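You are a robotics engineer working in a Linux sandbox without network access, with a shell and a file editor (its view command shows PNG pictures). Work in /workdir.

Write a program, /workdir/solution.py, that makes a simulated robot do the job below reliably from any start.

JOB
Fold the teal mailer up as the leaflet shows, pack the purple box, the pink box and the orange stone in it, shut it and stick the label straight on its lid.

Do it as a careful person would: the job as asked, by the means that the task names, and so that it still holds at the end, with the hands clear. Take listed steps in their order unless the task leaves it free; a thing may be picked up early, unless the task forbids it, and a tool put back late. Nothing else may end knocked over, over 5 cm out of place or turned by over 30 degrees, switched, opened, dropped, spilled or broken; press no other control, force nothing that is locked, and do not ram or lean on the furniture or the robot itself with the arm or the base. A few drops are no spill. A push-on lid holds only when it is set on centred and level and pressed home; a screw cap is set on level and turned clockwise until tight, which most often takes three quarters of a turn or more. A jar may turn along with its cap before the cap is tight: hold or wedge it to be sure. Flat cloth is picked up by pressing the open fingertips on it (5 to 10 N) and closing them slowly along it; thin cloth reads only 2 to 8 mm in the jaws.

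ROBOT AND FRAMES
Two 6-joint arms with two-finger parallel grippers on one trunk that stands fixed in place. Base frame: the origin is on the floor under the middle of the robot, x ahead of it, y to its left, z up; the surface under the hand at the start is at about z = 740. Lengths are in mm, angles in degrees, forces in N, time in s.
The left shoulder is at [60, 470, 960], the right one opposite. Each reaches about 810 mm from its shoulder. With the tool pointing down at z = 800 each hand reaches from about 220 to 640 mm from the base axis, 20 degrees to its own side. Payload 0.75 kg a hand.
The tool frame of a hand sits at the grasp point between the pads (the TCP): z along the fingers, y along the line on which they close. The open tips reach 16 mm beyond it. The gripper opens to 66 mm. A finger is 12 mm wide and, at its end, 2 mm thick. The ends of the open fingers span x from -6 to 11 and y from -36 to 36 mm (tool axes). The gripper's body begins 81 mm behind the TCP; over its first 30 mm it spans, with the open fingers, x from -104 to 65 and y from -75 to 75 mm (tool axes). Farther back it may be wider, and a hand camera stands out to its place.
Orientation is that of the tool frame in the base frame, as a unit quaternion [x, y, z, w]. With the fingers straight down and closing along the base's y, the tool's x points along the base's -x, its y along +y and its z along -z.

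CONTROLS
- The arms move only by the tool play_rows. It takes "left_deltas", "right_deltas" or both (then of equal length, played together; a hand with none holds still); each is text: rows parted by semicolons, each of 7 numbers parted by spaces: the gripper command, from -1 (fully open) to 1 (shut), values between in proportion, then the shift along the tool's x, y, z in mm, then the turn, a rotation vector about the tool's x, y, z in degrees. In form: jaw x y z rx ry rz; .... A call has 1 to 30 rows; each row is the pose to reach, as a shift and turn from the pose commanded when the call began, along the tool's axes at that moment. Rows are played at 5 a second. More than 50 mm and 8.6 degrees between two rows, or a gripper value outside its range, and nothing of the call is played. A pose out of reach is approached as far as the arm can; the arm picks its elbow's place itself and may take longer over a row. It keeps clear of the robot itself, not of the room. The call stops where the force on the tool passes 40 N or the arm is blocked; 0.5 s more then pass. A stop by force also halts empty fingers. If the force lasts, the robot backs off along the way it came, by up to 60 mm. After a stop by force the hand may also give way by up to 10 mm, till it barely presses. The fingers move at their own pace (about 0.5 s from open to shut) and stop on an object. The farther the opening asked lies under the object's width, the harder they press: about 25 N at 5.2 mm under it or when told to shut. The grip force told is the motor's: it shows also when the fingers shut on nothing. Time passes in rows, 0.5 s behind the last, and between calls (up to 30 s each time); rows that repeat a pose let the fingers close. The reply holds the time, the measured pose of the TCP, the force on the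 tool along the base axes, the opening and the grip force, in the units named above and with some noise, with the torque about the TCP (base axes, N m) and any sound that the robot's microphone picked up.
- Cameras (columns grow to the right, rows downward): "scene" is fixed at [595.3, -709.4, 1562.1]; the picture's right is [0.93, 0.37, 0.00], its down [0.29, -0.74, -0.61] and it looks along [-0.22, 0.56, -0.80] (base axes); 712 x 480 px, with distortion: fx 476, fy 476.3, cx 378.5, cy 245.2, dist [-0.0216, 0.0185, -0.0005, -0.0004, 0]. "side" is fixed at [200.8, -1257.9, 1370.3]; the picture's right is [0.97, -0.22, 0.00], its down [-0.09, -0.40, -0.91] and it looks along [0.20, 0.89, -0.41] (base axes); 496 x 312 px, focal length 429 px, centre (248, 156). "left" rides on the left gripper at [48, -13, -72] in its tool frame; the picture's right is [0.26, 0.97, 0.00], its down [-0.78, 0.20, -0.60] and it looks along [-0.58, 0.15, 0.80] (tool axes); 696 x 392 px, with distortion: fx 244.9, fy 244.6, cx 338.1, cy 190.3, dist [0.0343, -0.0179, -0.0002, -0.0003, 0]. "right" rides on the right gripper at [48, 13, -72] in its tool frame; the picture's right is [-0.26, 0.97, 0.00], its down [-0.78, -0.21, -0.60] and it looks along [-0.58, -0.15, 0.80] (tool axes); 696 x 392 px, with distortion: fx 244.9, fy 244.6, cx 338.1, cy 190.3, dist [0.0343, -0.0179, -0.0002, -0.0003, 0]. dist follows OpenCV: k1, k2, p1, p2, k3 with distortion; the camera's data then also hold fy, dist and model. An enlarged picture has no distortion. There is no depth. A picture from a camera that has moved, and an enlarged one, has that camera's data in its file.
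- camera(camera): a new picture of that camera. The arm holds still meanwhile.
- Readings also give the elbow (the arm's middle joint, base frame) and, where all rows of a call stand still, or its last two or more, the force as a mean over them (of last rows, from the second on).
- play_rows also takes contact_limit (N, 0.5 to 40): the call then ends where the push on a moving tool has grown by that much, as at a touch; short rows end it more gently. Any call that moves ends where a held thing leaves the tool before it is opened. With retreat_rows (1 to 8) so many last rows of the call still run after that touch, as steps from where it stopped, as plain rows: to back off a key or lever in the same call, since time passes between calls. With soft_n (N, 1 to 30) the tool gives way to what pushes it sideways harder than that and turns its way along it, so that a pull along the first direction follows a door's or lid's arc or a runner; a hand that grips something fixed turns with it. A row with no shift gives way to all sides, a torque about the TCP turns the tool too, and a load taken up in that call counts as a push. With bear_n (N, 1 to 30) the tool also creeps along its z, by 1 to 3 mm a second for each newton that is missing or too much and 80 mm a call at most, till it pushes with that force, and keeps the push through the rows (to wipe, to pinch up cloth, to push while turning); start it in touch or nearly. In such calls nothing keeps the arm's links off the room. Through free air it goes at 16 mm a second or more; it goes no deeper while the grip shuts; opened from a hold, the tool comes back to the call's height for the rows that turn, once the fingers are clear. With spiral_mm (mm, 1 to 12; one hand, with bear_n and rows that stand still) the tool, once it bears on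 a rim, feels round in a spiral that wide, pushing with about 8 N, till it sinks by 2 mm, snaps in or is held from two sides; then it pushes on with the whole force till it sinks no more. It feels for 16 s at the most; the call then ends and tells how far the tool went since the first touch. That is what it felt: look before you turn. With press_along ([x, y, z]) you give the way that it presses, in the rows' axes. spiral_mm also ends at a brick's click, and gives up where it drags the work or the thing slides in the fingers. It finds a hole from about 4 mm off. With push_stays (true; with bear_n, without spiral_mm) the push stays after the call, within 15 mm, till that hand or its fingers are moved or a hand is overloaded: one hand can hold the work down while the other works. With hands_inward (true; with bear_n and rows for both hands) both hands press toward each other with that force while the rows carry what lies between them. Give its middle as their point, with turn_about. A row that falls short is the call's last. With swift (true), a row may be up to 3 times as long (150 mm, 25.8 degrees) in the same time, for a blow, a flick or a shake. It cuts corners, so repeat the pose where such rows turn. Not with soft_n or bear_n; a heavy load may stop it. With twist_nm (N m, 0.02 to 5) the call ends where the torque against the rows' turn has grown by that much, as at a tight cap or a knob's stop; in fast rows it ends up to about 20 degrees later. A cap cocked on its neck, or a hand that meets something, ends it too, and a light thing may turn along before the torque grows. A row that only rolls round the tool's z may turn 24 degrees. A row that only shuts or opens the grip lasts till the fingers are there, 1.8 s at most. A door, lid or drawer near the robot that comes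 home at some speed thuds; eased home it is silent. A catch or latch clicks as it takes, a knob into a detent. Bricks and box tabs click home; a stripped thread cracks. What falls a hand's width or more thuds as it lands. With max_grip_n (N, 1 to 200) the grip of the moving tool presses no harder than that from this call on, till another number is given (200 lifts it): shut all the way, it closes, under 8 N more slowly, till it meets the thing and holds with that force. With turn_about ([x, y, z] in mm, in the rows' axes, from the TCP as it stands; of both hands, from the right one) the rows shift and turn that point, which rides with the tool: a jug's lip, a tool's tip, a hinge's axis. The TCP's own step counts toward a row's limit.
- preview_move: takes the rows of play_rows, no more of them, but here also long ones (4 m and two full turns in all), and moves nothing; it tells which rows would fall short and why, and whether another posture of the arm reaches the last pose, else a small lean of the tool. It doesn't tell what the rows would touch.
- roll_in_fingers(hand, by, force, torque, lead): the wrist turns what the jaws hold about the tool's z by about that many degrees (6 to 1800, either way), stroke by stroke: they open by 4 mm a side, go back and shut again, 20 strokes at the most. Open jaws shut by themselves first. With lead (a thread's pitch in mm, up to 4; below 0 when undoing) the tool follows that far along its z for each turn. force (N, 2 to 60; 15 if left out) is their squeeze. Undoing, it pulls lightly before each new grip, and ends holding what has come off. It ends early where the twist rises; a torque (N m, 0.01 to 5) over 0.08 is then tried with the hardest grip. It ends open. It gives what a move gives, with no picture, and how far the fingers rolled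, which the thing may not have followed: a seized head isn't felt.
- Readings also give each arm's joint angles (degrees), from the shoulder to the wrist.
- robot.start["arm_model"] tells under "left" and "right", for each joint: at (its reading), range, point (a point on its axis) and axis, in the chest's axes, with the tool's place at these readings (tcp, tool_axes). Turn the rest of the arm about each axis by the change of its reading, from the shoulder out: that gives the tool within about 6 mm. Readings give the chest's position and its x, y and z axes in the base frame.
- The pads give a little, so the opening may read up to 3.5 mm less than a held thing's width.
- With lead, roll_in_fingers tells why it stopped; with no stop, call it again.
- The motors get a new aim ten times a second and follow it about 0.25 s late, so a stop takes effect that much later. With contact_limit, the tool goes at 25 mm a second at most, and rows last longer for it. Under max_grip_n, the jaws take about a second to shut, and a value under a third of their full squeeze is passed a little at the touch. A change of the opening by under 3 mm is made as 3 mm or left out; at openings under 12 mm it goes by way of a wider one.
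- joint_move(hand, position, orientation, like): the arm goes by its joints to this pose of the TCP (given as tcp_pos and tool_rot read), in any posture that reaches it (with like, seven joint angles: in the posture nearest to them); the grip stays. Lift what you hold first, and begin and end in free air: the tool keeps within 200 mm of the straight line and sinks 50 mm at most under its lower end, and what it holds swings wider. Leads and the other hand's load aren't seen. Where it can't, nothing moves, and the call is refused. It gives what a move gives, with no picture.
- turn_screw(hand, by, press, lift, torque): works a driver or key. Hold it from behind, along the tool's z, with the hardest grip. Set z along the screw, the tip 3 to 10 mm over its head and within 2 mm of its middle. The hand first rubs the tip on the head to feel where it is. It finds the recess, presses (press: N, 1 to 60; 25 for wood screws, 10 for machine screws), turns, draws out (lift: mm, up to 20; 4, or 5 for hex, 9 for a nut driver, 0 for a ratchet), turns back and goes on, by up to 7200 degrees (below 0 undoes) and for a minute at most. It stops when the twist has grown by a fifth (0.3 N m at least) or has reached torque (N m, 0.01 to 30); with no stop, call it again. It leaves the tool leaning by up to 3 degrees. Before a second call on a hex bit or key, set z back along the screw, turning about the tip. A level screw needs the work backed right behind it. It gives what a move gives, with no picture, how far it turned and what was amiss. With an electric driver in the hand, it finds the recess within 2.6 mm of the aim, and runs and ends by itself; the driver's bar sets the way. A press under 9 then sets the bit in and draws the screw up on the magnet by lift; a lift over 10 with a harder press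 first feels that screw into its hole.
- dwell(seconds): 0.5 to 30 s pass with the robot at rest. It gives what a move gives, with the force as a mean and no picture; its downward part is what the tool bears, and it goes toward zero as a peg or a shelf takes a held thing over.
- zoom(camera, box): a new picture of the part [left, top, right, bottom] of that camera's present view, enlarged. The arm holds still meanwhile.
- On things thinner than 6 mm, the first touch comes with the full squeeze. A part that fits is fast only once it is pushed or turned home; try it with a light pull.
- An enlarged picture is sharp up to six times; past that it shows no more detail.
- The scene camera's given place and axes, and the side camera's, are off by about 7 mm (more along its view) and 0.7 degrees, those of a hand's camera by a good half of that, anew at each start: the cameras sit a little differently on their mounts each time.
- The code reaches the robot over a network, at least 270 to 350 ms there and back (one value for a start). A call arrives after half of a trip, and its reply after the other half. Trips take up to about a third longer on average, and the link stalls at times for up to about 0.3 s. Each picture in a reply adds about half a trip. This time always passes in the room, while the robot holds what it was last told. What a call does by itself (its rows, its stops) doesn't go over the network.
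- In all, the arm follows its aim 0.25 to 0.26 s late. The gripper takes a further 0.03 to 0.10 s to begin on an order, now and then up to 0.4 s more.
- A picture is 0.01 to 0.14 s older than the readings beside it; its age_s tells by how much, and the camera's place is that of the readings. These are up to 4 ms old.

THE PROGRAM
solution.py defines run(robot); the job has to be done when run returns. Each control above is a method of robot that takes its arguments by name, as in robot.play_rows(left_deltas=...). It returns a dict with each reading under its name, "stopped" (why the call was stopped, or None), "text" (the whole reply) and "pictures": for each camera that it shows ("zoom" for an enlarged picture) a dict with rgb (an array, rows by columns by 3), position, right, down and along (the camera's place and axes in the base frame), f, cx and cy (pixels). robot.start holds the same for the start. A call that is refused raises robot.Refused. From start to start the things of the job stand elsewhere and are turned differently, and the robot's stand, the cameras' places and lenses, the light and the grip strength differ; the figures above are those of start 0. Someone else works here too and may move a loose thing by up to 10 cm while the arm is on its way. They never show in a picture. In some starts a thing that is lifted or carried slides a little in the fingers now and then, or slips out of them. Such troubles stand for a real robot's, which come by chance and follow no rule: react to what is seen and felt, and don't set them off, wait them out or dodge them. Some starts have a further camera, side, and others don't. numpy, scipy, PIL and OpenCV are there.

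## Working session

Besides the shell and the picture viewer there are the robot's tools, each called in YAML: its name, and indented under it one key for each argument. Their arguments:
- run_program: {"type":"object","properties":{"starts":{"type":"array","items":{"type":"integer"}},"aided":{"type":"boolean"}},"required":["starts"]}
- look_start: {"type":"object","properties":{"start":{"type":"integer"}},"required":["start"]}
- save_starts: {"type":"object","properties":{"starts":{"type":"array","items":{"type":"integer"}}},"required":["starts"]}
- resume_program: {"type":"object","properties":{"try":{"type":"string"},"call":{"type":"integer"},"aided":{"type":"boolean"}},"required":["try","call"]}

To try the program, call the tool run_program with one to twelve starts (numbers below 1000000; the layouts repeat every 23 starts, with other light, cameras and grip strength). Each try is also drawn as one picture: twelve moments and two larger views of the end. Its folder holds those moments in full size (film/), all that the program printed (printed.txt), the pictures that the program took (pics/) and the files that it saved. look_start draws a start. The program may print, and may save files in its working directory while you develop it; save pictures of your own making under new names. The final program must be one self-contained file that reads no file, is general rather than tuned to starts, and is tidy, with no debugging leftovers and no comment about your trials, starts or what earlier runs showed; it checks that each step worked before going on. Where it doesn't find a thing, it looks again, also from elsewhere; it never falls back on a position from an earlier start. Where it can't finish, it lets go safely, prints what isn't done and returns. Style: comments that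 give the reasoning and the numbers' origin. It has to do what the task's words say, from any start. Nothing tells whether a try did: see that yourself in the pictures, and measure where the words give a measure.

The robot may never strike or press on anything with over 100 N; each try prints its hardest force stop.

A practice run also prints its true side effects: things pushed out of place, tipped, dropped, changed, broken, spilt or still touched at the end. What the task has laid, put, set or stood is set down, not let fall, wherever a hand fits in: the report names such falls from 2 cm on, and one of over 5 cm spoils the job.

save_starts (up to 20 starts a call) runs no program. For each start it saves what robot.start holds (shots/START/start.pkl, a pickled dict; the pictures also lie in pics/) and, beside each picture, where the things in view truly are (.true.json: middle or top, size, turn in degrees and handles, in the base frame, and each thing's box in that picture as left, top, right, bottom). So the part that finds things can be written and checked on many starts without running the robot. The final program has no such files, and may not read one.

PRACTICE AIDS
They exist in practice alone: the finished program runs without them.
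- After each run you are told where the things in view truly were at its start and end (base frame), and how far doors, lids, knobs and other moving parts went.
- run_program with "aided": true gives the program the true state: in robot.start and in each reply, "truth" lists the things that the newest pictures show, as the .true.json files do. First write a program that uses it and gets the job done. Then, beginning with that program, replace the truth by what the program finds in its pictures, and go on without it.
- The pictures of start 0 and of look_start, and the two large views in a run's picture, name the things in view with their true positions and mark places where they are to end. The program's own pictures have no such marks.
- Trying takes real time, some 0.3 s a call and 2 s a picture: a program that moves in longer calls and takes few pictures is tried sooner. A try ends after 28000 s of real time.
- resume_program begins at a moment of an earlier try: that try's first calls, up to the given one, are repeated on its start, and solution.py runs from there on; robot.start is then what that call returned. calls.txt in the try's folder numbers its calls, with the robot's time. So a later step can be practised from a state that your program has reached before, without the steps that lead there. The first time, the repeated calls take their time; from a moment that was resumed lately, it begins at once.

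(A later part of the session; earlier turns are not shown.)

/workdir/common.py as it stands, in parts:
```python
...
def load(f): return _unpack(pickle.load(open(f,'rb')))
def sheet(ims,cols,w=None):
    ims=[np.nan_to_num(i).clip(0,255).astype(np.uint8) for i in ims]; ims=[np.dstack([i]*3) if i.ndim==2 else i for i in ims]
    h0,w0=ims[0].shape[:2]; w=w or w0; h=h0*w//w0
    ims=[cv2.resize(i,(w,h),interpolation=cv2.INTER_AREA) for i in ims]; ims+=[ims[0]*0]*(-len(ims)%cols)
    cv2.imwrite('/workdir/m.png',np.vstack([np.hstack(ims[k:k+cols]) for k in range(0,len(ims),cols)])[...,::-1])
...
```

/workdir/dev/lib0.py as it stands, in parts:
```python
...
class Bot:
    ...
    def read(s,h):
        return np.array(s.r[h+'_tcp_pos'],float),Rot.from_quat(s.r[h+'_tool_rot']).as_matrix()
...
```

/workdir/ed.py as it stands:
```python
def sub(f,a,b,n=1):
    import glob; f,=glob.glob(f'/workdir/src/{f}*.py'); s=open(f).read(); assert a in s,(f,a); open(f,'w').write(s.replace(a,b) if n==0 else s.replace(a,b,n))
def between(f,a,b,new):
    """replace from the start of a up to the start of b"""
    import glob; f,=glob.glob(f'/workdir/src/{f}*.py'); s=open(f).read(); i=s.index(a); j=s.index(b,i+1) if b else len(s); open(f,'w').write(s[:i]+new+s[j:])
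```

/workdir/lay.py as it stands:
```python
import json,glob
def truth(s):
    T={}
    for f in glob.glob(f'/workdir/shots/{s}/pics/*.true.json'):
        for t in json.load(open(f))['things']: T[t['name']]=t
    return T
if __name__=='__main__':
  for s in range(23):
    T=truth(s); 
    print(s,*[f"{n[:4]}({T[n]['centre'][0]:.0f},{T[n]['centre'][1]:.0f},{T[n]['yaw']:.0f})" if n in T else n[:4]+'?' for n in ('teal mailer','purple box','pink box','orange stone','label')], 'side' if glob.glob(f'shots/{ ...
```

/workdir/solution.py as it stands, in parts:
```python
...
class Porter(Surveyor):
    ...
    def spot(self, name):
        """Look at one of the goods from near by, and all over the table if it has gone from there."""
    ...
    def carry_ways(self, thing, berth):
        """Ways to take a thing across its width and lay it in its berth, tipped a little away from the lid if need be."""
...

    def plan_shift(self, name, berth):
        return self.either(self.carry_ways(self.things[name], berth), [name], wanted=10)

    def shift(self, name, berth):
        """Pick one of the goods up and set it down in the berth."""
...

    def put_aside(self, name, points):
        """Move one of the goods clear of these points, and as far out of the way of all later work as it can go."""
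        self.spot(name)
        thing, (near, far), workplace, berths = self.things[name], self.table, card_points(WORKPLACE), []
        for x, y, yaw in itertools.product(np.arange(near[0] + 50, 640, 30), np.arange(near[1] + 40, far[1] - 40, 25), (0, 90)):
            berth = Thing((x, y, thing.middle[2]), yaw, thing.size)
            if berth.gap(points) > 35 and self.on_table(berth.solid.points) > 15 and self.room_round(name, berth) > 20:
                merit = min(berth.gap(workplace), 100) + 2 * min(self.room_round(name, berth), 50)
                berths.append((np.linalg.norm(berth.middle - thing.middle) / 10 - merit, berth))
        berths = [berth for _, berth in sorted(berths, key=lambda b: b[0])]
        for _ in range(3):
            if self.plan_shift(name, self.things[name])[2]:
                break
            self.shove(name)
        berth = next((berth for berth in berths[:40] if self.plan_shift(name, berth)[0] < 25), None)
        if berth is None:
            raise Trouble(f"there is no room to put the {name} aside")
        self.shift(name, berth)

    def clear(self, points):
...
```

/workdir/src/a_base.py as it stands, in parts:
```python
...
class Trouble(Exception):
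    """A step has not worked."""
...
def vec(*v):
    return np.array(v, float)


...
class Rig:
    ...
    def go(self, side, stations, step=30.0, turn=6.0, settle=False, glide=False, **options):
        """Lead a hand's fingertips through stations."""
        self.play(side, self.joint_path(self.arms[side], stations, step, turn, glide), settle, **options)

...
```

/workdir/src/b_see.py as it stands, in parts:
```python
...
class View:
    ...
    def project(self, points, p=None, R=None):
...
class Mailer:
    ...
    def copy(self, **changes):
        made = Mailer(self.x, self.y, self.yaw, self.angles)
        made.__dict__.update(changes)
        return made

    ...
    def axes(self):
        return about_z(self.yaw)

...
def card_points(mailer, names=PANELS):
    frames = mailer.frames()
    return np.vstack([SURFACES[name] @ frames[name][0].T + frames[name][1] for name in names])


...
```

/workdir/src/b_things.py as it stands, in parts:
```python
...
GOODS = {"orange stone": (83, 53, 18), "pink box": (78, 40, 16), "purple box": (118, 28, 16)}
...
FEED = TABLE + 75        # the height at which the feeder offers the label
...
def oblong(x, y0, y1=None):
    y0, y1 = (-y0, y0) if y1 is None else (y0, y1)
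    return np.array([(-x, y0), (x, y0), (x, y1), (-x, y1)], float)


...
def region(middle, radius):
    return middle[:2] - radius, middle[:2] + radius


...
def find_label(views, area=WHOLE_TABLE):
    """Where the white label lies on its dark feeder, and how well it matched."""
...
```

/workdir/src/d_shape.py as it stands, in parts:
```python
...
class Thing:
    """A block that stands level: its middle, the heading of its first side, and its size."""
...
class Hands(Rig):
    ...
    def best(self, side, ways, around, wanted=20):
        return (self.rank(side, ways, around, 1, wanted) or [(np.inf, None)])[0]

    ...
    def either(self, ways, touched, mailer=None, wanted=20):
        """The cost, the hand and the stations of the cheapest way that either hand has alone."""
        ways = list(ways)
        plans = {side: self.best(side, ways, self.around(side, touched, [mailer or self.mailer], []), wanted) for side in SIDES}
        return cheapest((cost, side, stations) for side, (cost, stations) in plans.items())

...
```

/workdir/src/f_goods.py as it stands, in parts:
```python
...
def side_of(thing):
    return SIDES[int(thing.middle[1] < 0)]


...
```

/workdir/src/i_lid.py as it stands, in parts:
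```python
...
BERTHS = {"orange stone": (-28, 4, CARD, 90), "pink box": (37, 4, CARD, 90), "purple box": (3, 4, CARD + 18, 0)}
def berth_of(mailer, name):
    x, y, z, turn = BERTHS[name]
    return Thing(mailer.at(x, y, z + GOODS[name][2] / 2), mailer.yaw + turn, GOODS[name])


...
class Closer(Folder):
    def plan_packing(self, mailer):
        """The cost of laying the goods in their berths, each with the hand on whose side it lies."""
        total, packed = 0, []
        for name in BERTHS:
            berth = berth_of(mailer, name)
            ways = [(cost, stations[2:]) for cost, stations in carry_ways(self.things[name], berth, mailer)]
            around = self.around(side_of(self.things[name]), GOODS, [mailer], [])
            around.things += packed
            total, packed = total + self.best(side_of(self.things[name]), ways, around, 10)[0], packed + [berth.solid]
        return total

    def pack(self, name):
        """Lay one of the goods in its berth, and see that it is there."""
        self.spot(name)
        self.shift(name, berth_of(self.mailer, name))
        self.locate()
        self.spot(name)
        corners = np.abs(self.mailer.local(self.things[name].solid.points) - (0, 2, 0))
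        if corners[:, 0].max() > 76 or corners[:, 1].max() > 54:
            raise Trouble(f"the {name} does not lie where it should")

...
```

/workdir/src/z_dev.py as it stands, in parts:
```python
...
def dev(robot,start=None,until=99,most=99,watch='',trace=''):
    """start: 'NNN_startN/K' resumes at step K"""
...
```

```bash
cd /workdir && cat src/z_dev.py; cat build.py ed.py L common.py; cat x.py
```

```text
# ---------------------------------------------------------------- development only
import pickle, os, sys, time, traceback
np.set_printoptions(precision=1, suppress=True, linewidth=220)
LOG = open('log.txt', 'a', buffering=1)
def log(*a): print(*a, file=LOG)
TN={'front':'front wall','back':'back wall','lid':'lid','flap':'tuck flap'}
for t,w in (('L','left'),('R','right')):
    TN.update({f'front ear {t}':f'{w} front ear',f'back ear {t}':f'{w} back ear',f'outer {t}':f'{w} outer wall',f'top {t}':f'{w} wall top',f'inner {t}':f'{w} inner wall',f'wing {t}':f'{w} lid wing'})
SHORT={k:''.join(w[0] for w in k.split()) if ' ' in k else k[:2] for k in TN}
WATCH=set(); TRACE=set()
def hook(cls,name):
    def deco(f):
        old=getattr(cls,name) if isinstance(cls,type) else globals()[name]
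        new=lambda *a,**k: f(old,*a,**k)
        if isinstance(cls,type): setattr(cls,name,new)
        else: globals()[name]=new
    return deco
@hook(Rig,'call')
def _(old,J,name,**k):
    r=old(J,name,**k); J.n=getattr(J,'n',0)+1
    if r.get('stopped') or r.get('heard') or 'out of reach' in r['text']: log('  !',J.n,r.get('stopped'),r.get('heard'),'reach'*('out of reach' in r['text']))
    if 'truth' in r:
        J.truth=getattr(J,'truth',{})
        for t in r['truth']: J.truth[t['name'].replace('teal mailer ','')]=dict(t,n=J.n)
    return r
def keep(v): return dict({k:getattr(v,k) for k in ('p','R','f','centre','dist','readings')},png=cv2.imencode('.png',v.rgb)[1],white=getattr(v,'white',1.0))
@hook(View,'balance')
def _(old,v,w): v.white=w; old(v,w)
def dump(J,tag,**k):
    if 'DRY' in globals(): return
    os.makedirs('v',exist_ok=True); pickle.dump(dict(_pack(k),truth=getattr(J,'truth',None),n=J.n),open(f'v/{J.n:04d}_{tag}.pkl','wb'))
def _pack(v):
    if isinstance(v,View): return keep(v)
    if type(v).__name__ in globals() and isinstance(globals()[type(v).__name__],type) and type(v).__module__==_pack.__module__: return ('__obj',type(v).__name__,_pack(v.__dict__))
    if isinstance(v,dict): return {k:_pack(x) for k,x in v.items()}
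    if type(v) in (list,tuple): return type(v)(_pack(x) for x in v)
    return v
def _unpack(v):
    if type(v) is tuple and len(v)==3 and isinstance(v[0],str) and v[0]=='__obj':
        o=globals()[v[1]].__new__(globals()[v[1]]); o.__dict__.update(_unpack(v[2])); return o
    if isinstance(v,dict) and 'png' in v:
        w=View(dict(rgb=cv2.imdecode(v['png'],1),position=v['p'],right=v['R'][:,0],down=v['R'][:,1],along=v['R'][:,2],f=v['f'][0],fy=v['f'][1],cx=v['centre'][0]+.5,cy=v['centre'][1]+.5,dist=v['dist']),v['white']); w.readings=v['readings']; return w
    if isinstance(v,dict): return {k:_unpack(x) for k,x in v.items()}
    if type(v) in (list,tuple): return type(v)(_unpack(x) for x in v)
    return v
def save(J,name):
    pickle.dump(_pack({k:v for k,v in J.__dict__.items() if k not in ('robot','reply')}),open(f'ck_{name}.pkl','wb'))
def restore(robot,path):
    J=Job(robot); J.__dict__.update(_unpack(pickle.load(open('/workdir/runs/'+path,'rb')))); return J
def pose(m): return f'({m.x:.0f},{m.y:.0f},{m.yaw:.0f})'
def shape(J):
    T=getattr(J,'truth',{}); out=[]
    for k,a in J.mailer.angles.items():
        t=T.get(TN[k]); t=t['now'] if t and 'now' in t and t['n']>=J.n-6 else None
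        if abs(a-J.__dict__.setdefault('told',{}).get(k,0))>3 or (t is not None and abs(t-a)>4): out.append(f"{SHORT[k]}{a:.0f}"+(f"/{t:.0f}" if t is not None else '')); J.told[k]=a
    return ' '.join(out)
def off(J):
    t=getattr(J,'truth',{}).get('teal mailer')
    return f"e({J.mailer.x-t['centre'][0]:.1f},{J.mailer.y-t['centre'][1]:.1f},{wrap(J.mailer.yaw-t['yaw']):.1f})" if t else ''
def snap(J,tag='',centre=None,size=200):
    if 'DRY' in globals(): return
    if not hasattr(J,'scene0'): w=View(J.call('camera',camera='scene')['pictures']['scene']); J.scene0=(w.p,w.R,w.f,w.centre)
    p,R,f,c=J.scene0; q=((J.mailer.at(0,20,50) if centre is None else centre)-p)@R; u=q[:2]/q[2]*f+c; h=size*f[0]/q[2]
    reply=J.reply; r=J.call('zoom',camera='scene',box=[int(v) for v in (max(0,u[0]-h),max(0,u[1]-h*.7),min(712,u[0]+h),min(480,u[1]+h*.7))]); J.reply=reply
    os.makedirs('s',exist_ok=True); cv2.imwrite(f's/{J.n:04d}_{tag}.png',np.asarray(r['pictures']['zoom']['rgb'])[...,::-1])
def note(J,side,tag):
    a=J.arms[side]; t,R=a.tip(); m=J.mailer
    A,B=sorted((m.local(t+s*R[:,1]*a.opening/2) for s in (1,-1)),key=lambda p:-np.hypot(*p[:2]))
    log('   ',J.n,tag,side[0],'A',A,'B',B,'lag',m.axes.T@(t-a.aim()[0]),'F',(m.axes.T@a.force).round(),'o',a.opening)
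@hook(Rig,'go')
def _(old,J,side,*a,**k):
    fr=sys._getframe(2); name=fr.f_code.co_name
    try: old(J,side,*a,**k)
    finally:
        if name in WATCH or name in TRACE: note(J,side,f'{name}{fr.f_lineno-fr.f_code.co_firstlineno}')
    if name in WATCH: snap(J,f'{name}{fr.f_lineno-fr.f_code.co_firstlineno}'); T=getattr(J,'truth',{}); log('        ',{SHORT[k]:round(T[v]['now']) for k,v in TN.items() if v in T and T[v]['n']==J.n and abs(T[v].get('now',0))>3})
FITS=[]
@hook(None,'fit_mailer')
def _(old,m,views,loose,*a):
    r=old(m,views,loose,*a)
    if loose: FITS.append((m,views,r[2]['good'],r[2]['share']))
    return r
@hook(Surveyor,'locate')
def _(old,J,*creases,**k):
    FITS.clear(); before=J.mailer
    try: old(J,*creases,**k)
    finally:
        if FITS:
            log('   ',J.n,'loc',pose(J.mailer),f'd{np.hypot(before.x-J.mailer.x,before.y-J.mailer.y):.0f}',off(J),' '.join(f'{g}:{s:.2f}' for _,_,g,s in FITS),shape(J))
            dump(J,'loc',before=before,after=J.mailer,views=FITS[0][1],creases=creases)
@hook(Surveyor,'take_stock')
def _(old,J,views):
    r=old(J,views); T=getattr(J,'truth',{}); dump(J,'stock',views=views,mailer=J.mailer)
    log('   ',J.n,'stock',pose(J.mailer),off(J),np.array(J.table).ravel().round(),r,*[f"{n[:4]}{(t.middle-T[n]['centre'])[:2].round()}" if n in T else f'{n[:4]}{t.middle[:2].round()}' for n,t in J.things.items() if n!='feeder']); return r
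@hook(Porter,'recognise')
def _(old,J,view,name):
    before=J.things[name]; r=old(J,view,name); t=getattr(J,'truth',{}).get(name); th=J.things[name]; dump(J,'rec',view=view,name=name,before=before)
    if 'DRY' not in globals(): log('   ',J.n,'rec',name,r and round(r),t and ((th.middle-t['centre']).round(1),round(wrap(th.yaw-t['yaw']-90*('stone' in name),180),1)))
    return r
@hook(Porter,'shift')
def _(old,J,name,berth): log('   ',J.n,'shift',name,J.things[name].middle[:2].round(),'->',berth.middle[:2].round()); old(J,name,berth)
@hook(Porter,'shove')
def _(old,J,name): log('   ',J.n,'shove',name); old(J,name)
@hook(Mover,'carry')
def _(old,J,goal): log('   ',J.n,'carry',pose(J.mailer),'->',pose(goal)); old(J,goal)
@hook(Mover,'take_hold')
def _(old,J,side,*a):
    try: old(J,side,*a)
    finally:
        if 'take_hold' in TRACE or sys._getframe(2).f_code.co_name=='carry': log('   ',J.n,'hold',side,J.mailer.local(J.arms[side].tip()[0]).round(),J.arms[side].opening)
@hook(Mover,'staged')
def _(old,J,plan,purpose,*a):
    costs=[]
    def p(m):
        r=plan(m)
        if m is J.mailer: costs.append(f'{r[0]:.0f}'+(r[1][0] if len(r)>1 and isinstance(r[1],str) else ''))
        return r
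    try: return old(J,p,purpose,*a)
    finally: log('   ',J.n,'plan',purpose,*costs)
@hook(None,'find_stuck_label')
def _(old,views,m):
    th,sc=old(views,m); log('    stuck',m.local(th.middle),round(wrap(th.yaw-m.yaw),1),round(sc,2)); dump(JOB,'stuck',views=views,mailer=m); return th,sc
@hook(Labeller,'spot_label')
def _(old,J):
    before=J.things['label']; old(J); t=getattr(J,'truth',{}).get('label'); th=J.things['label']
    log('   ',J.n,'label',(th.middle-before.middle).round(),t and ((th.middle-t['centre']).round(1),round(wrap(th.yaw-t['yaw']),1)))
@hook(Job,'withdraw')
def _(old,J):
    e=sys.exc_info()[1]
    if e:
        log('  TROUBLE',J.n,e,[f.name for f in traceback.extract_tb(e.__traceback__) if f.name not in ('_','<lambda>','attempt')]); snap(J,'trouble'); J.troubles=getattr(J,'troubles',0)+1
        if J.troubles>=MOST: raise Enough
    old(J)
class Enough(Exception): pass
MOST=99
def dev(robot,start=None,until=99,most=99,watch='',trace=''):
    """start: 'NNN_startN/K' resumes at step K"""
    global JOB,MOST; MOST=most; WATCH.update(watch.split()); TRACE.update(trace.split())
    first=int(start.split('/')[1]) if start else 0
    J=JOB=restore(robot,start.replace('/','/ck_')+'.pkl') if start else Job(robot); J.n=getattr(J,'n',0); J.troubles=0
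    if start and 'DRY' not in globals():
        for s,a in J.arms.items(): a.take(robot.start); J.anchor(s)
    try:
        for k,step in list(enumerate(J.steps()))[first:until]:
            save(J,k); log(f'STEP {k} @{J.n} {step[0]} t={J.reply.get("t",0):.0f} cpu={time.process_time():.0f}')
            if not J.attempt(*step): log('GAVE UP'); return J
        save(J,k+1); log(f'END {k+1} @{J.n}'); J.withdraw()
    except Enough: pass
    except Exception: log(traceback.format_exc()); raise
    return J
import sys,glob
src=''.join(open(f).read() for f in sorted(glob.glob('/workdir/src/[a-y]_*.py')))
if len(sys.argv)>1: src+=open('/workdir/src/z_dev.py').read()+'\n'+open(sys.argv[1]).read()
compile(src,'solution.py','exec'); open('/workdir/solution.py','w').write(src)
def sub(f,a,b,n=1):
    import glob; f,=glob.glob(f'/workdir/src/{f}*.py'); s=open(f).read(); assert a in s,(f,a); open(f,'w').write(s.replace(a,b) if n==0 else s.replace(a,b,n))
def between(f,a,b,new):
    """replace from the start of a up to the start of b"""
    import glob; f,=glob.glob(f'/workdir/src/{f}*.py'); s=open(f).read(); i=s.index(a); j=s.index(b,i+1) if b else len(s); open(f,'w').write(s[:i]+new+s[j:])
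#!/bin/bash
# last run: log + montage of snaps
d=$(ls -d /workdir/runs/* | tail -1); echo $d; cat $d/log.txt | cut -c1-${W:-330}; tail -5 $d/printed.txt
ls $d/s/*.png >/dev/null 2>&1 && python3 /workdir/mont.py ${1:-4} ${2:-400} $d/s/*.png
import pickle,sys,glob,os,subprocess,time
_cwd=os.getcwd(); os.chdir('/tmp')
exec(compile(''.join(open(f).read() for f in sorted(glob.glob('/workdir/src/[a-z]_*.py'))),'sol','exec')); os.chdir(_cwd); LOG=sys.stdout; DRY=True
T=pickle.load(open('/workdir/truths.pkl','rb'))
def load(f): return _unpack(pickle.load(open(f,'rb')))
def sheet(ims,cols,w=None):
    ims=[np.nan_to_num(i).clip(0,255).astype(np.uint8) for i in ims]; ims=[np.dstack([i]*3) if i.ndim==2 else i for i in ims]
    h0,w0=ims[0].shape[:2]; w=w or w0; h=h0*w//w0
    ims=[cv2.resize(i,(w,h),interpolation=cv2.INTER_AREA) for i in ims]; ims+=[ims[0]*0]*(-len(ims)%cols)
    cv2.imwrite('/workdir/m.png',np.vstack([np.hstack(ims[k:k+cols]) for k in range(0,len(ims),cols)])[...,::-1])
def drawn(v,m):
    im=v.rgb.copy()
    for n,(R,t) in m.frames().items(): cv2.polylines(im,[np.round(np.clip(v.project(np.c_[PANELS[n][3],np.zeros(len(PANELS[n][3]))]@R.T+t),-2000,2000)*8).astype(np.int32)],True,(255,0,0),1,cv2.LINE_AA,3)
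    return im
class Still:
    Refused=RuntimeError; start=pickle.load(open('/workdir/shots/22/start.pkl','rb'))
def ideal():
    J=Job(Still()); J.table=(vec(190,-600),vec(800,500))
    for s,a in J.arms.items():
        a.q=a.q_aim=a.posture(*J.rest(s)[:2],a.postures([J.rest(s)])[0][0])[0]
    return J
def fmt(v): return f"{'--' if np.isinf(v) else int(v):>4}"
def run(robot):
    t0=time.time()
    J=Labeller(robot); D={}
    J.move(left=[J.rest('left')],right=[J.rest('right')])
    v=J.look('scene'); D['scene']=keep(v)
    J.mailer,share=find_blank([v]); log('blank',J.mailer.x,J.mailer.y,J.mailer.yaw,share)
    S,seats=[],{}
    look=J.look; D['cal']=[]
    def rec(c,box=None):
        v=look(c,box); a=J.arms.get(c); D['cal'].append((c,keep(v),a and (a.q.copy(),a.way.copy()))); return v
    J.look=rec
    for side in SIDES:
        J.calibrate_arm(side,S,seats)
        for y in (120,420): J.peer(side,vec(370,y*J.arms[side].sign,TABLE),420)
        J.park(side); J.look(side)
    del J.look
    for c,k,(q,way) in D['cal']: k['p'],k['R']=J.arms[c].camera_pose(q,way=way)
    m=J.mailer; D['mailer']=(m.x,m.y,m.yaw); D['truth']=getattr(J,'truth',None); log('cal',D['mailer'],len(S),time.time()-t0)
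    pickle.dump(D,open('survey.pkl','wb')); save(J,'cal')
```

```bash
cd /workdir && cat > /tmp/e.py <<'EOF'
from ed import *
between('i_','    def plan_packing','    def pack(','''    def plan_packing(self, mailer):
        """The cost of packing the goods, each with the hand on whose side it lies. It is higher if one has to be moved first."""
        total, packed = 0, []
        for name in BERTHS:
            berth, side = berth_of(mailer, name), side_of(self.things[name])
            ways = list(carry_ways(self.things[name], berth, mailer))
            around = self.around(side, GOODS, [mailer], [])
            around.things += packed
            cost = self.best(side, ways, around, 10)[0]
            if np.isinf(cost):
                cost = 60 + self.best(side, [(cost, stations[2:]) for cost, stations in ways], around, 10)[0]
            total, packed = total + cost, packed + [berth.solid]
        return total

''')
sub('i_','''        self.spot(name)
        self.shift(name, berth_of(self.mailer, name))
''','''        berth = berth_of(self.mailer, name)
        self.spot(name)
        if self.plan_shift(name, berth)[2] is None:
            self.put_aside(name, card_points(self.mailer), berth)
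        self.shift(name, berth)
''')
sub('f_','''    def plan_shift(self, name, berth):
        return self.either(carry_ways(self.things[name], berth, self.mailer), [name], wanted=10)''','''    def plan_shift(self, name, berth, start=None):
        return self.either(carry_ways(start or self.things[name], berth, self.mailer), [name], wanted=10)''')
sub('f_','''    def put_aside(self, name, points):
        """Move one of the goods clear of these points, and as far out of the way of all later work as it can go."""''','''    def put_aside(self, name, points, onward=None):
        """Move one of the goods clear of these points and of all later work, to where it can be taken on to its onward berth."""''')
sub('f_','''        berth = next((berth for berth in berths[:40] if self.plan_shift(name, berth)[0] < 25), None)
        if berth is None:
            raise Trouble(f"there is no room to put the {name} aside")
        self.shift(name, berth)
''','''        for berth in berths[:60]:
            if self.plan_shift(name, berth)[0] < 25 and (not onward or self.plan_shift(name, onward, berth)[0] < 40):
                return self.shift(name, berth)
        raise Trouble(f"there is no room to put the {name} aside")
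''')
EOF
PYTHONPATH=. python3 /tmp/e.py; cat dry.py dryall.sh drysum.py; cat > x.py <<'EOF'
def run(robot): dev(robot, most=3)
EOF
python3 build.py x.py; python3 lay.py | head -30
```

```text
"""planning-only run of the whole job on an ideal robot: python3 dry.py layouts..."""
import runpy,pickle,sys,os,numpy as np,shutil,subprocess
D=f'/tmp/dry{os.getpid()}'; os.makedirs(D); os.chdir(D)
src=''.join(open(f).read() for f in sorted(__import__('glob').glob('/workdir/src/[a-z]_*.py')))
DRY=True; exec(compile(src,'sol','exec'))
T=pickle.load(open('/workdir/truths.pkl','rb')); ROOMS=pickle.load(open('/workdir/rooms2.pkl','rb'))
LOG=sys.stdout
START=pickle.load(open('/workdir/shots/22/start.pkl','rb'))
class Fake: Refused=RuntimeError; start=START
def call(self,name,**k):
    self.n=getattr(self,'n',0)+1; self.clicks=2; self.reply=dict(START,stopped=None,text=''); return self.reply
Rig.call=call
_send=Rig.send
def send(self,a,rows,options):
    _send(self,a,rows,options); a.q=a.q_aim.copy(); a.way=np.zeros(6); a.tcp,a.tcp_axes=a.chain(a.q)[:2]
    names=[f.name for f in traceback.extract_stack()]
    a.opening=max(33*(1-a.jaw),20 if 'shift' in names else 9 if 'roll' in names else 2.4)
Rig.send=send
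Surveyor.look=lambda self,c: None
Surveyor.locate=lambda self,*c,sides=SIDES: [self.peer(s,self.mailer.at(0,30,30),340,45) for s in sides]
Porter.recognise=lambda *a: 0
find_label=lambda *a: (JOB.things['label'],1)
find_stuck_label=lambda v,m: (Thing(m.at(STUCK_AT,0,LID+1),m.yaw,(100,92,1)),1)
def survey(J):
    t=T[L]; m=t['teal mailer']; J.mailer=Mailer(*m['centre'][:2],m['yaw']); mid,near,far=ROOMS[L]; J.table=(vec(*near),vec(800,far))
    J.things={n:Thing(t[n]['centre'],t[n]['yaw']+90*('stone' in n),s) for n,s in GOODS.items()}
    l=J.things['label']=Thing((*t['label']['centre'][:2],FEED-3),t['label']['yaw'],(*LABEL,8)); J.things['feeder']=feeder_of(l)
    foot=vec(mid[0]-88,mid[1],TABLE); lf=Thing((*mid,872),-90,(426,200,265))
    lf.solid=Solid([[foot+lf.axes@vec(*c,z) for c in oblong(213,y,188)] for y,z in ((-12,0),(122,268))]); J.things['leaflet']=lf
    J.overlook(480)
Surveyor.survey=survey
for L in map(int,sys.argv[1:]):
    print('LAYOUT',L); dev(Fake(),most=1)
shutil.rmtree(D)
#!/bin/bash
mkdir -p /workdir/d; cd /workdir; printf '%s\n' "$@" | xargs -P2 -I{} sh -c 'OMP_NUM_THREADS=1 OPENBLAS_NUM_THREADS=1 python3 dry.py {} > d/{}.txt 2>&1'
import sys,re
for L in sys.argv[1:]:
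    t=open(f'/workdir/d/{L}.txt').read().split('\n'); out=[]
    for l in t:
        w=l.split()
        if not w: continue
        if w[0]=='STEP': k=w[1]; cpu=w[-1]
        elif w[0]=='END': out.append('END '+cpu)
        elif len(w)>1 and w[1]=='carry': out.append(f'[{k}]'+w[4])
        elif len(w)>1 and w[1]=='hold': out.append(w[2][0].upper())
        elif len(w)>1 and w[1]=='shift' and int(k)<11: out.append(w[2]+'>'+l.split('->')[1].replace(' ','').replace('.',',',1).replace('.',''))
        elif len(w)>1 and w[1]=='shove': out.append('shove-'+w[2])
        elif len(w)>1 and w[1]=='plan':
            c=re.sub('[lr]$','',w[-1])
            if k=='1' and w[2]=='lift': out.append(''.join(x[0] for x in w[4:-1])+':'+c)
            elif c=='inf' or float(c)>{'9':80,'10':215,'14':160}.get(k,45): out.append(f'!{k}:{c}')
        elif w[0]=='TROUBLE' or 'Error' in l: out.append(f'\n    [{k}] '+l.strip()[:200])
    print(L,' '.join(out))
0 teal(381,49,-98) purp(580,199,20) pink(355,-234,34) oran(581,-182,150) labe(453,-355,-90) side
1 teal(351,30,-58) purp(395,362,-48) pink(281,-380,-35) oran(314,-218,92) labe(472,-249,-108) side
2 teal(399,59,-20) purp(297,378,162) pink(260,-95,17) oran(294,-320,62) labe(442,-296,-88) side
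3 teal(376,25,-98) purp(508,326,2) pink(448,-295,95) oran(545,-173,-21) labe(529,-357,-110) side
4 teal(301,-17,-107) purp(244,231,1) pink(230,-417,86) oran(429,-262,146) labe(331,-420,-68) side
5 teal(394,-1,12) purp(337,313,18) pink(319,-443,2) oran(356,-308,-178) labe(438,-372,-74) side
6 teal(424,191,-52) purp(380,442,-11) pink(350,-108,-104) oran(436,-104,-16) labe(427,-298,-99) side
7 teal(303,18,-108) purp(400,328,-10) pink(293,-352,-120) oran(288,-235,48) labe(408,-267,-109) side
8 teal(323,133,-91) purp(458,416,160) pink(297,-286,-3) oran(535,-92,90) labe(421,-211,-90) side
9 teal(437,146,69) purp(372,387,77) pink(305,-273,-58) oran(419,-168,-131) labe(422,-352,-85) side
10 teal(344,-70,-93) purp(391,240,153) pink(262,-416,25) oran(324,-319,-69) labe(447,-293,-100) side
11 teal(446,136,117) purp(401,390,118) pink(369,-229,36) oran(436,-375,-9) labe(542,-172,-80) side
12 teal(325,-34,-79) purp(369,262,164) pink(334,-389,-89) oran(340,-503,-156) labe(474,-346,-102) side
13 teal(348,19,-62) purp(394,367,179) pink(472,-389,47) oran(338,-230,-71) labe(494,-239,-88) side
14 teal(290,113,-97) purp(358,374,8) pink(250,-313,132) oran(405,-95,164) labe(346,-230,-98) side
15 teal(362,59,-66) purp(357,342,98) pink(302,-375,-5) oran(325,-241,-36) labe(490,-303,-64) side
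16 teal(411,126,-68) purp(503,397,-157) pink(421,-117,-25) oran(579,-117,106) labe(515,-282,-84) side
17 teal(343,92,-67) purp(541,377,-80) pink(330,-287,38) oran(330,-158,5) labe(493,-103,-88) side
18 teal(358,-63,-100) purp(313,223,40) pink(338,-461,-130) oran(319,-571,-67) labe(430,-477,-97) side
19 teal(365,91,-89) purp(353,401,27) pink(457,-286,51) oran(309,-181,44) labe(477,-117,-101) side
20 teal(345,138,52) purp(347,383,129) pink(371,-79,-77) oran(351,-309,-117) labe(443,-279,-85) side
21 teal(319,-85,-80) purp(374,215,131) pink(237,-374,144) oran(352,-450,-17) labe(455,-327,-90) side
22 teal(352,-22,-92) purp(481,242,-166) pink(259,-388,-93) oran(404,-512,-100) labe(342,-363,-90) side
```

```bash
cd /workdir && (nohup ./dryall.sh 0 1 2 3 4 5 6 7 8 10 12 13 15 18 21 > /dev/null 2>&1 &)
```

```text
(no output)
```

run_program:
  starts: [0,22]
  aided: true

```text
start 0: the program ran to its end; ended at 440 s after 182 calls; force stops 0; side effects: none; picture: runs/082_start0/film.png
truly, at the start (base frame, mm): teal mailer middle [381.0, 49.0, 741.0], turned -98.0 degrees; purple box middle [580.0, 199.0, 748.0], turned 20.0 degrees; teal mailer inside top [385.0, 48.0, 743.0], turned -98.0 degrees; pink box middle [355.0, -234.0, 748.0], turned 34.0 degrees; orange stone middle [581.0, -182.0, 749.0], turned 150.0 degrees; label middle [453.0, -355.0, 815.0], turned -90.0 degrees; teal mailer front wall middle [301.0, 59.0, 741.0], turned to -0.0 degrees (shut 90.0, open 0.0); teal mailer left front ear middle [316.0, 171.0, 741.0], turned to -0.0 degrees (shut 90.0, open 0.0); teal mailer left outer wall middle [397.0, 170.0, 741.0], turned to -0.0 degrees (shut 90.0, open 0.0); teal mailer back wall middle [462.0, 38.0, 741.0], turned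 to -0.0 degrees (shut 90.0, open 0.0); teal mailer right front ear middle [287.0, -53.0, 741.0], turned to -0.0 degrees (shut 90.0, open 0.0); teal mailer right outer wall middle [365.0, -73.0, 741.0], turned to -0.0 degrees (shut 90.0, open 0.0); teal mailer left wall top middle [401.0, 202.0, 741.0], turned to 0.0 degrees (shut 90.0, open 0.0); teal mailer left back ear middle [475.0, 150.0, 741.0], turned to 0.0 degrees (shut 90.0, open 0.0); teal mailer right inner wall middle [357.0, -136.0, 741.0], turned to 0.0 degrees (shut 90.0, open 0.0); teal mailer right wall top middle [361.0, -105.0, 741.0], turned to 0.0 degrees (shut 90.0, open 0.0)
truly, at the end (base frame, mm): teal mailer middle [411.0, 116.0, 742.0], turned -102.0 degrees; purple box middle [587.0, 293.0, 748.0], turned 0.0 degrees; teal mailer inside top [414.0, 115.0, 743.0], turned -102.0 degrees; pink box middle [360.0, -326.0, 748.0], turned 0.0 degrees; orange stone middle [581.0, -182.0, 749.0], turned 150.0 degrees; label middle [453.0, -355.0, 815.0], turned -90.0 degrees; teal mailer right front ear middle [308.0, 23.0, 742.0], turned to 0.3 degrees (shut 90.0, open 0.0); teal mailer right outer wall middle [384.0, -4.0, 742.0], turned to 0.0 degrees (shut 90.0, open 0.0); teal mailer right wall top middle [377.0, -36.0, 742.0], turned to 0.2 degrees (shut 90.0, open 0.0); teal mailer front wall middle [331.0, 133.0, 742.0], turned to 0.0 degrees (shut 90.0, open 0.0); teal mailer left front ear middle [357.0, 243.0, 742.0], turned to 0.0 degrees (shut 90.0, open 0.0); teal mailer right inner wall middle [370.0, -67.0, 742.0], turned to 0.2 degrees (shut 90.0, open 0.0); teal mailer left outer wall middle [437.0, 235.0, 742.0], turned to 0.0 degrees (shut 90.0, open 0.0); teal mailer right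 back ear middle [465.0, -12.0, 742.0], turned to 0.6 degrees (shut 90.0, open 0.0); teal mailer left wall top middle [444.0, 267.0, 742.0], turned to -0.0 degrees (shut 90.0, open 0.0); teal mailer left back ear middle [509.0, 190.0, 764.0], turned to 80.6 degrees (shut 90.0, open 0.0)
truly, parts that move: teal mailer front wall turns from 90 (shut) to 0 (open) degrees: -0 at the start, -0 to 0.5 on the way, 0 at the end; teal mailer left front ear turns from 90 (shut) to 0 (open) degrees: -0 at the start, -0 to -0 on the way, 0 at the end; teal mailer left outer wall turns from 90 (shut) to 0 (open) degrees: -0 at the start, -0 to -0 on the way, 0 at the end; teal mailer back wall turns from 90 (shut) to 0 (open) degrees: -0 at the start, -0.1 to -0 on the way, -0 at the end; teal mailer right front ear turns from 90 (shut) to 0 (open) degrees: -0 at the start, -0 to 0.3 on the way, 0.3 at the end; teal mailer right outer wall turns from 90 (shut) to 0 (open) degrees: -0 at the start, -0 to 0.8 on the way, 0 at the end; teal mailer left wall top turns from 90 (shut) to 0 (open) degrees: 0 at the start, 0 to 0 on the way, -0 at the end; teal mailer left back ear turns from 90 (shut) to 0 (open) degrees: 0 at the start, 0 to 156.9 on the way, 80.6 at the end
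While folding the front: the edge of the front has not come up.
While folding the front: the edge of the front has not come up.
While folding the front: the edge of the front has not come up.

start 22: the program crashed; ended at 247 s after 91 calls; force stops 0; side effects: none; picture: runs/082_start22/film.png
truly, at the start (base frame, mm): teal mailer middle [352.0, -22.0, 741.0], turned -92.0 degrees; purple box middle [481.0, 242.0, 748.0], turned -166.0 degrees; teal mailer inside top [356.0, -22.0, 743.0], turned -92.0 degrees; pink box middle [259.0, -388.0, 748.0], turned -93.0 degrees; orange stone middle [404.0, -512.0, 749.0], turned -100.0 degrees; label middle [342.0, -363.0, 815.0], turned -90.0 degrees; label feeder middle [379.0, -364.0, 777.0], turned -90.0 degrees; teal mailer right inner wall middle [347.0, -209.0, 741.0], turned to 0.0 degrees (shut 90.0, open 0.0); teal mailer front wall middle [271.0, -20.0, 741.0], turned to -0.0 degrees (shut 90.0, open 0.0); teal mailer right wall top middle [348.0, -177.0, 741.0], turned to 0.0 degrees (shut 90.0, open 0.0); teal mailer left front ear middle [275.0, 93.0, 741.0], turned to -0.0 degrees (shut 90.0, open 0.0); teal mailer left outer wall middle [355.0, 100.0, 741.0], turned to -0.0 degrees (shut 90.0, open 0.0); teal mailer right outer wall middle [349.0, -145.0, 741.0], turned to -0.0 degrees (shut 90.0, open 0.0); teal mailer left wall top middle [356.0, 133.0, 741.0], turned to 0.0 degrees (shut 90.0, open 0.0); teal mailer right front ear middle [269.0, -133.0, 741.0], turned to -0.0 degrees (shut 90.0, open 0.0); teal mailer back wall middle [434.0, -24.0, 741.0], turned to -0.0 degrees (shut 90.0, open 0.0)
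truly, at the end (base frame, mm): teal mailer middle [356.0, -14.0, 741.0], turned -92.0 degrees; purple box middle [481.0, 242.0, 748.0], turned -166.0 degrees; teal mailer inside top [360.0, -14.0, 743.0], turned -92.0 degrees; pink box middle [259.0, -388.0, 748.0], turned -93.0 degrees; orange stone middle [404.0, -512.0, 749.0], turned -100.0 degrees; label middle [342.0, -363.0, 815.0], turned -90.0 degrees; teal mailer right front ear middle [272.0, -124.0, 742.0], turned to 0.0 degrees (shut 90.0, open 0.0); teal mailer left front ear middle [280.0, 102.0, 742.0], turned to -0.0 degrees (shut 90.0, open 0.0); teal mailer right outer wall middle [352.0, -137.0, 742.0], turned to 0.0 degrees (shut 90.0, open 0.0); teal mailer left outer wall middle [360.0, 108.0, 742.0], turned to 0.0 degrees (shut 90.0, open 0.0); teal mailer right wall top middle [350.0, -169.0, 742.0], turned to -0.0 degrees (shut 90.0, open 0.0); teal mailer left wall top middle [361.0, 141.0, 742.0], turned to 0.0 degrees (shut 90.0, open 0.0); teal mailer right inner wall middle [349.0, -201.0, 742.0], turned to -0.0 degrees (shut 90.0, open 0.0); teal mailer front wall middle [275.0, -11.0, 742.0], turned to 0.0 degrees (shut 90.0, open 0.0); teal mailer left inner wall middle [363.0, 172.0, 742.0], turned to 0.0 degrees (shut 90.0, open 0.0); teal mailer right back ear middle [432.0, -129.0, 745.0], turned to 9.6 degrees (shut 90.0, open 0.0)
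truly, parts that move: teal mailer right inner wall turns from 90 (shut) to 0 (open) degrees: 0 at the start, 0 to 0 on the way, -0 at the end; teal mailer front wall turns from 90 (shut) to 0 (open) degrees: -0 at the start, -0 to -0 on the way, 0 at the end; teal mailer right wall top turns from 90 (shut) to 0 (open) degrees: 0 at the start, 0 to 0 on the way, -0 at the end; teal mailer left front ear turns from 90 (shut) to 0 (open) degrees: -0 at the start, -0 to -0 on the way, -0 at the end; teal mailer left outer wall turns from 90 (shut) to 0 (open) degrees: -0 at the start, -0 to -0 on the way, 0 at the end; teal mailer right outer wall turns from 90 (shut) to 0 (open) degrees: -0 at the start, -0 to -0 on the way, 0 at the end; teal mailer left wall top turns from 90 (shut) to 0 (open) degrees: 0 at the start, 0 to 0 on the way, 0 at the end; teal mailer right front ear turns from 90 (shut) to 0 (open) degrees: -0 at the start, -0 to -0 on the way, 0 at the end
While lifting the blank's first edge: the back ear R has not stayed up.
Traceback (most recent call last):
  File "solution.py", line 2524, in run
    def run(robot): dev(robot, most=3)
                    ~~~^^^^^^^^^^^^^^^
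  File "solution.py", line 2518, in dev
    if not J.attempt(*step): log('GAVE UP'); return J
           ~~~~~~~~~^^^^^^^
  File "solution.py", line 2354, in attempt
    step()
    ~~~~^^
  File "solution.py", line 1905, in make_handle
    cost, name = cheapest((self.plan_start(self.mailer, name)[0] + 25 * (name != "front"), name) for name in ("front", "back ear L", "back ear R"))
                 ~~~~~~~~^^^^^^^^^^^^^^^^^^^^^^^^^^^^^^^^^^^^^^^^^^^^^^^^^^^^^^^^^^^^^^^^^^^^^^^^^^^^^^^^^^^^^^^^^^^^^^^^^^^^^^^^^^^^^^^^^^^^^^^^^^
  File "solution.py", line 1036, in cheapest
    return min(plans, key=lambda plan: plan[0], default=(np.inf, None, None, None))
  File "solution.py", line 1905, in <genexpr>
    cost, name = cheapest((self.plan_start(self.mailer, name)[0] + 25 * (name != "front"), name) for name in ("front", "back ear L", "back ear R"))
                           ~~~~~~~~~~~~~~~^^^^^^^^^^^^^^^^^^^
  File "solution.py", line 1870, in plan_start
    return (cost + self.plan_crease(mailer.folded({name: 15}), name)[0] if stations else cost), side, stations
                   ~~~~~~~~~~~~~~~~^^^^^^^^^^^^^^^^^^^^^^^^^^^^^^^^^
  File "solution.py", line 1864, in plan_crease
    return cheapest(self.pair(side, ways, branch(name), pinch_ways(mailer, "front") if by_wall else self.press_ways(other_side(side), mailer),
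  File "solution.py", line 1036, in cheapest
    return min(plans, key=lambda plan: plan[0], default=(np.inf, None, None, None))
  File "solution.py", line 1865, in <genexpr>
    ["front"] * by_wall, swung(mailer, name)) for side in SIDES)
    ~~~~~~~~~~^~~~~~~~~
TypeError: can't multiply sequence by non-int of type 'numpy.bool'
```

```bash
cd /workdir; for d in runs/082_start0 runs/082_start22; do echo $d; cut -c1-330 $d/log.txt; ls $d/s; done; python3 drysum.py $(ls d | sed 's/.txt//' | sort -n)
```

```text
runs/082_start0
STEP 0 @0 finding the things t=0 cpu=0
    20 stock (375,75,-96) e(-6.0,26.0,2.0) [ 270. -493.  800.  411.] ['orange stone'] pink[-10.  45.] purp[12. -1.] labe[ 28. 246.] leaf[ 855. -435.]
    50 stock (381,42,-98) e(-0.3,-7.4,-0.1) [ 278. -550.  800.  394.] [] oran[ -5. -11.] pink[-5. -6.] purp[ 2. -6.] labe[ 43. 201.] leaf[ 736. -320.]
STEP 1 @50 lifting the blank's first edge t=130 cpu=13
    50 plan lift the back ear L 18l
    61 loc (382,40,-98) d2 e(0.4,-5.8,-0.4) 343:0.98 beL16/13
    61 plan fold the back ear L 2l
    64 rec purple box 4 (array([ 0.7, -4.8,  0. ]), np.float64(1.0))
    64 shift purple box [581. 194.] -> [598. 290.]
    66 rec purple box 10 (array([ 8.1, -4.2,  0. ]), np.float64(-1.5))
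    90 loc (381,39,-98) d2 e(-0.7,-5.8,-0.3) 325:0.97 beL88/81
STEP 2 @90 folding the front t=0 cpu=17
    90 carry (381,39,-98) -> (405,120,-102)
    93 rec pink box 4 (array([-1.8, -8.3,  0. ]), np.float64(0.0))
    93 shift pink box [ 353. -242.] -> [ 358. -335.]
    95 rec pink box 0 (array([-1.9, -8.4,  0. ]), np.float64(0.0))
    111 hold left [-90.  82.  36.] 1.8
    117 loc (402,116,-102) d5 e(1.3,-7.0,-0.7) 363:0.96 beL88/81
    117 plan lift the front infl 21l
    132 loc (409,113,-102) d7 e(1.5,-6.1,-1.2) 364:0.96 beL88/81
  TROUBLE 132 the edge of the front has not come up ['crease', 'rake']
    142 loc (409,112,-102) d1 e(1.8,-6.7,-1.1) 362:0.97 beL88/81
    142 plan lift the front 21l
    157 loc (414,109,-103) d7 e(1.4,-6.4,-0.6) 366:0.97 beL88/81
  TROUBLE 157 the edge of the front has not come up ['crease', 'rake']
    166 loc (414,109,-102) d1 e(0.8,-6.5,-0.4) 363:0.98 beL88/81
    166 plan lift the front 22l
    181 loc (412,109,-103) d2 e(1.2,-6.8,-1.1) 371:0.98 beL88/81
  TROUBLE 181 the edge of the front has not come up ['crease', 'rake']
0134_trouble.png
0158_trouble.png
0182_trouble.png
runs/082_start22
STEP 0 @0 finding the things t=0 cpu=0
    20 stock (350,-30,-92) e(-2.0,-8.0,0.0) [ 178. -578.  800.  346.] [] oran[1. 9.] pink[ -5. -35.] purp[ 7. -7.] labe[139.   5.] leaf[ 648. -320.]
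    50 stock (350,-21,-91) e(-1.9,0.8,0.6) [ 182. -593.  800.  355.] [] oran[ 1. -6.] pink[-3.  0.] purp[1. 3.] labe[143.  -7.] leaf[ 652. -336.]
STEP 1 @50 lifting the blank's first edge t=131 cpu=13
    50 plan lift the back ear R 18r
    66 loc (355,-15,-92) d8 e(-0.9,-0.0,0.3) 345:0.90 beR22/10
    66 plan fold the back ear R 2r
    81 loc (354,-14,-92) d2 e(-2.2,0.3,0.1) 357:0.99 beR6/10
  TROUBLE 81 the back ear R has not stayed up ['make_handle', 'crease']
    91 loc (354,-14,-92) d1 e(-1.5,-0.3,0.1) 359:0.98 
Traceback (most recent call last):
  File "solution.py", line 2518, in dev
    if not J.attempt(*step): log('GAVE UP'); return J
           ~~~~~~~~~^^^^^^^
  File "solution.py", line 2354, in attempt
    step()
    ~~~~^^
  File "solution.py", line 1905, in make_handle
    cost, name = cheapest((self.plan_start(self.mailer, name)[0] + 25 * (name != "front"), name) for name in ("front", "back ear L", "back ear R"))
                 ~~~~~~~~^^^^^^^^^^^^^^^^^^^^^^^^^^^^^^^^^^^^^^^^^^^^^^^^^^^^^^^^^^^^^^^^^^^^^^^^^^^^^^^^^^^^^^^^^^^^^^^^^^^^^^^^^^^^^^^^^^^^^^^^^^
  File "solution.py", line 1036, in cheapest
    return min(plans, key=lambda plan: plan[0], default=(np.inf, None, None, None))
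  File "solution.py", line 1905, in <genexpr>
    cost, name = cheapest((self.plan_start(self.mailer, name)[0] + 25 * (name != "front"), name) for name in ("front", "back ear L", "back ear R"))
                           ~~~~~~~~~~~~~~~^^^^^^^^^^^^^^^^^^^
  File "solution.py", line 1870, in plan_start
    return (cost + self.plan_crease(mailer.folded({name: 15}), name)[0] if stations else cost), side, stations
                   ~~~~~~~~~~~~~~~~^^^^^^^^^^^^^^^^^^^^^^^^^^^^^^^^^
  File "solution.py", line 1864, in plan_crease
    return cheapest(self.pair(side, ways, branch(name), pinch_ways(mailer, "front") if by_wall else self.press_ways(other_side(side), mailer),
  File "solution.py", line 1036, in cheapest
    return min(plans, key=lambda plan: plan[0], default=(np.inf, None, None, None))
  File "solution.py", line 1865, in <genexpr>
    ["front"] * by_wall, swung(mailer, name)) for side in SIDES)
    ~~~~~~~~~~^~~~~~~~~
TypeError: can't multiply sequence by non-int of type 'numpy.bool'

0083_trouble.png
0 beL:18 purple>[598,289] [2](405,90,-102) L [9](355,30,-90) L END cpu=56
1 f:22 [4](380,150,-102) purple>[558,373] L [9](355,60,-90) L END cpu=75
2 f:14 pink>[270,-442] [4](380,150,-102) purple>[540,408] L purple>[570,383] [9](355,60,-90) L END cpu=77
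3 beL:21 [2](405,120,-102) orange>[332,-330] purple>[602,320] L [9](355,30,-90) L END cpu=55
4 beR:5 [2](380,30,-90) orange>[262,-301] purple>[592,299] R !10:250 shove-pink END cpu=77
5 f:21 [3](380,120,-102) !3:inf 
    [3] TROUBLE 40 there is no room to put the purple box aside ['crease', 'staged', 'carry', 'clear', 'put_aside']
6 beL:42 
    [1] TROUBLE 28 the right hand cannot reach [436. 110. 703.] ['make_handle', 'crease', 'press', 'go', 'joint_path']
7 beL:17 [2](380,150,-102) orange>[420,-427] purple>[570,348] L [9](355,120,-90) L !9:90 [10](380,0,-90) R END cpu=102
8 beL:6 [2](380,150,-102) L purple>[554,419] [9](355,90,-90) L [10](380,30,-90) R !10:247 shove-orange 
    [11] TROUBLE 230 the hands have no room at the orange stone ['pack', 'put_aside', 'shove']
9 beL:11 [2](380,150,-102) purple>[614,406] L [4](380,60,-90) orange>[284,-419] L !4:48 END cpu=36
10 beL:53 [2](405,60,-90) orange>[382,-450] purple>[592,300] L [9](355,30,-90) R END cpu=59
11 f:19 [3](380,120,-102) purple>[516,395] L purple>[546,370] [9](380,60,-90) L [10](380,0,-90) R END cpu=110
12 beR:11 [2](405,30,-90) purple>[602,300] R END cpu=34
13 f:33 [4](380,120,-102) orange>[336,-315] purple>[396,410] L [9](355,60,-90) L END cpu=63
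14 beR:5 orange>[390,-380] [2](380,180,-90) purple>[360,445] L !2:46 purple>[240,420] [9](380,120,-78) L !9:157 [10](380,0,-90) L END cpu=132
15 f:26 purple>[344,375] [9](380,60,-90) L [10](380,0,-90) R END cpu=92
16 f:20 [4](380,120,-90) pink>[358,-310] L purple>[508,415] [9](355,30,-90) orange>[388,-385] L END cpu=94
17 f:25 [4](355,180,-102) orange>[455,-325] L [9](355,150,-90) L !9:195 [10](355,0,-90) L END cpu=124
18 beR:3 [2](405,30,-90) purple>[632,263] R [10](380,0,-90) R END cpu=56
19 beL:6 !2:71 !2:69 [6](355,150,-102) purple>[348,440] L [9](355,90,-90) L [10](355,0,-90) R END cpu=171
20 f:24 pink>[486,-411] [3](380,180,-102) purple>[576,414] L [4](380,60,-90) L !4:48 END cpu=32
21 beL:28 [2](405,30,-90) purple>[600,278] L END cpu=54
22 beR:16 [2](405,90,-90) purple>[600,288] R [9](380,60,-90) L [10](355,0,-90) R shove-pink END cpu=101
```

```bash
cd /workdir && cat > t1.py <<'EOF'
exec(open('common.py').read())
D=load(sys.argv[1]); V=D['views']; t=D['truth']['label']
ims=[]
for v in V:
    th,sc=find_label([v],((180,-600),(800,400)))
    print(v.readings[0],v.p.round(),(th.middle-t['centre']).round(),round(th.yaw),round(sc,2), '| near', [ (np.round(a.middle-t['centre']),round(a.yaw),round(b,2)) for a,b in [find_label([v],region(np.array(t['centre']),20))]])
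    im=v.rgb.copy()
    for T_,c in ((th,(255,0,0)),(Thing(t['centre'],t['yaw'],(100,92,1)),(0,255,0))):
        pts=np.c_[oblong(50,46),np.zeros(4)]@T_.axes.T+vec(*T_.middle[:2],FEED)
        cv2.polylines(im,[np.round(v.project(pts)).clip(-2000,2000).astype(np.int32)],True,c,1)
    ims.append(im)
sheet(ims,3,560)
EOF
python3 t1.py runs/082_start22/v/0050_stock.pkl; python3 t1.py runs/082_start0/v/0050_stock.pkl
```

```text
left [ 420.  395. 1214.] [ 31. 678.  -3.] 0 0.43 | near [(array([-27., -27.,  -3.]), -8, np.float32(0.0))]
left [ 469.  367. 1218.] [223. 520.  -3.] 158 0.38 | near [(array([-27., -27.,  -3.]), -8, np.float32(0.0))]
left [ 465.  147. 1223.] [-16. 145.  -3.] -140 0.44 | near [(array([-12.,  22.,  -3.]), -44, np.float32(0.28))]
left [ 281.  161. 1220.] [146. 535.  -3.] 24 0.37 | near [(array([-27., -27.,  -3.]), -8, np.float32(0.0))]
right [ 429. -397. 1225.] [143.  -7.  -3.] 92 0.66 | near [(array([ 2., -6., -3.]), -90, np.float32(0.52))]
right [ 475. -370. 1230.] [159.  78.  -3.] 140 0.45 | near [(array([10., 22., -3.]), -42, np.float32(-0.03))]
right [ 472. -147. 1229.] [ 149. -232.   -3.] 68 0.42 | near [(array([-11.,  22.,  -3.]), 67, np.float32(-0.2))]
right [ 291. -159. 1229.] [174. -66.  -3.] -94 0.49 | near [(array([ 4., -1., -3.]), -90, np.float32(0.03))]
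left [ 424.  393. 1224.] [-78. 681.  -3.] 44 0.4 | near [(array([-27., -27.,  -3.]), -8, np.float32(0.0))]
left [ 470.  366. 1231.] [ 42. 200.  -3.] 178 0.56 | near [(array([23., 22., -3.]), -11, np.float32(0.11))]
left [ 469.  145. 1235.] [-66.  73.  -3.] -97 0.45 | near [(array([-27.,  22.,  -3.]), -50, np.float32(0.25))]
left [ 285.  160. 1232.] [ 64. 638.  -3.] 83 0.42 | near [(array([-27., -27.,  -3.]), -8, np.float32(0.0))]
right [ 418. -396. 1211.] [-11. -12.  -3.] -96 0.46 | near [(array([-12., -11.,  -3.]), -96, np.float32(0.46))]
right [ 467. -368. 1216.] [142.   1.  -3.] 101 0.5 | near [(array([  5., -10.,  -3.]), -90, np.float32(0.27))]
right [ 464. -147. 1219.] [292. 144.  -3.] 86 0.47 | near [(array([-27., -17.,  -3.]), -167, np.float32(-0.2))]
right [ 283. -162. 1216.] [166. 170.  -3.] -104 0.51 | near [(array([22., 22., -3.]), -131, np.float32(0.03))]
```

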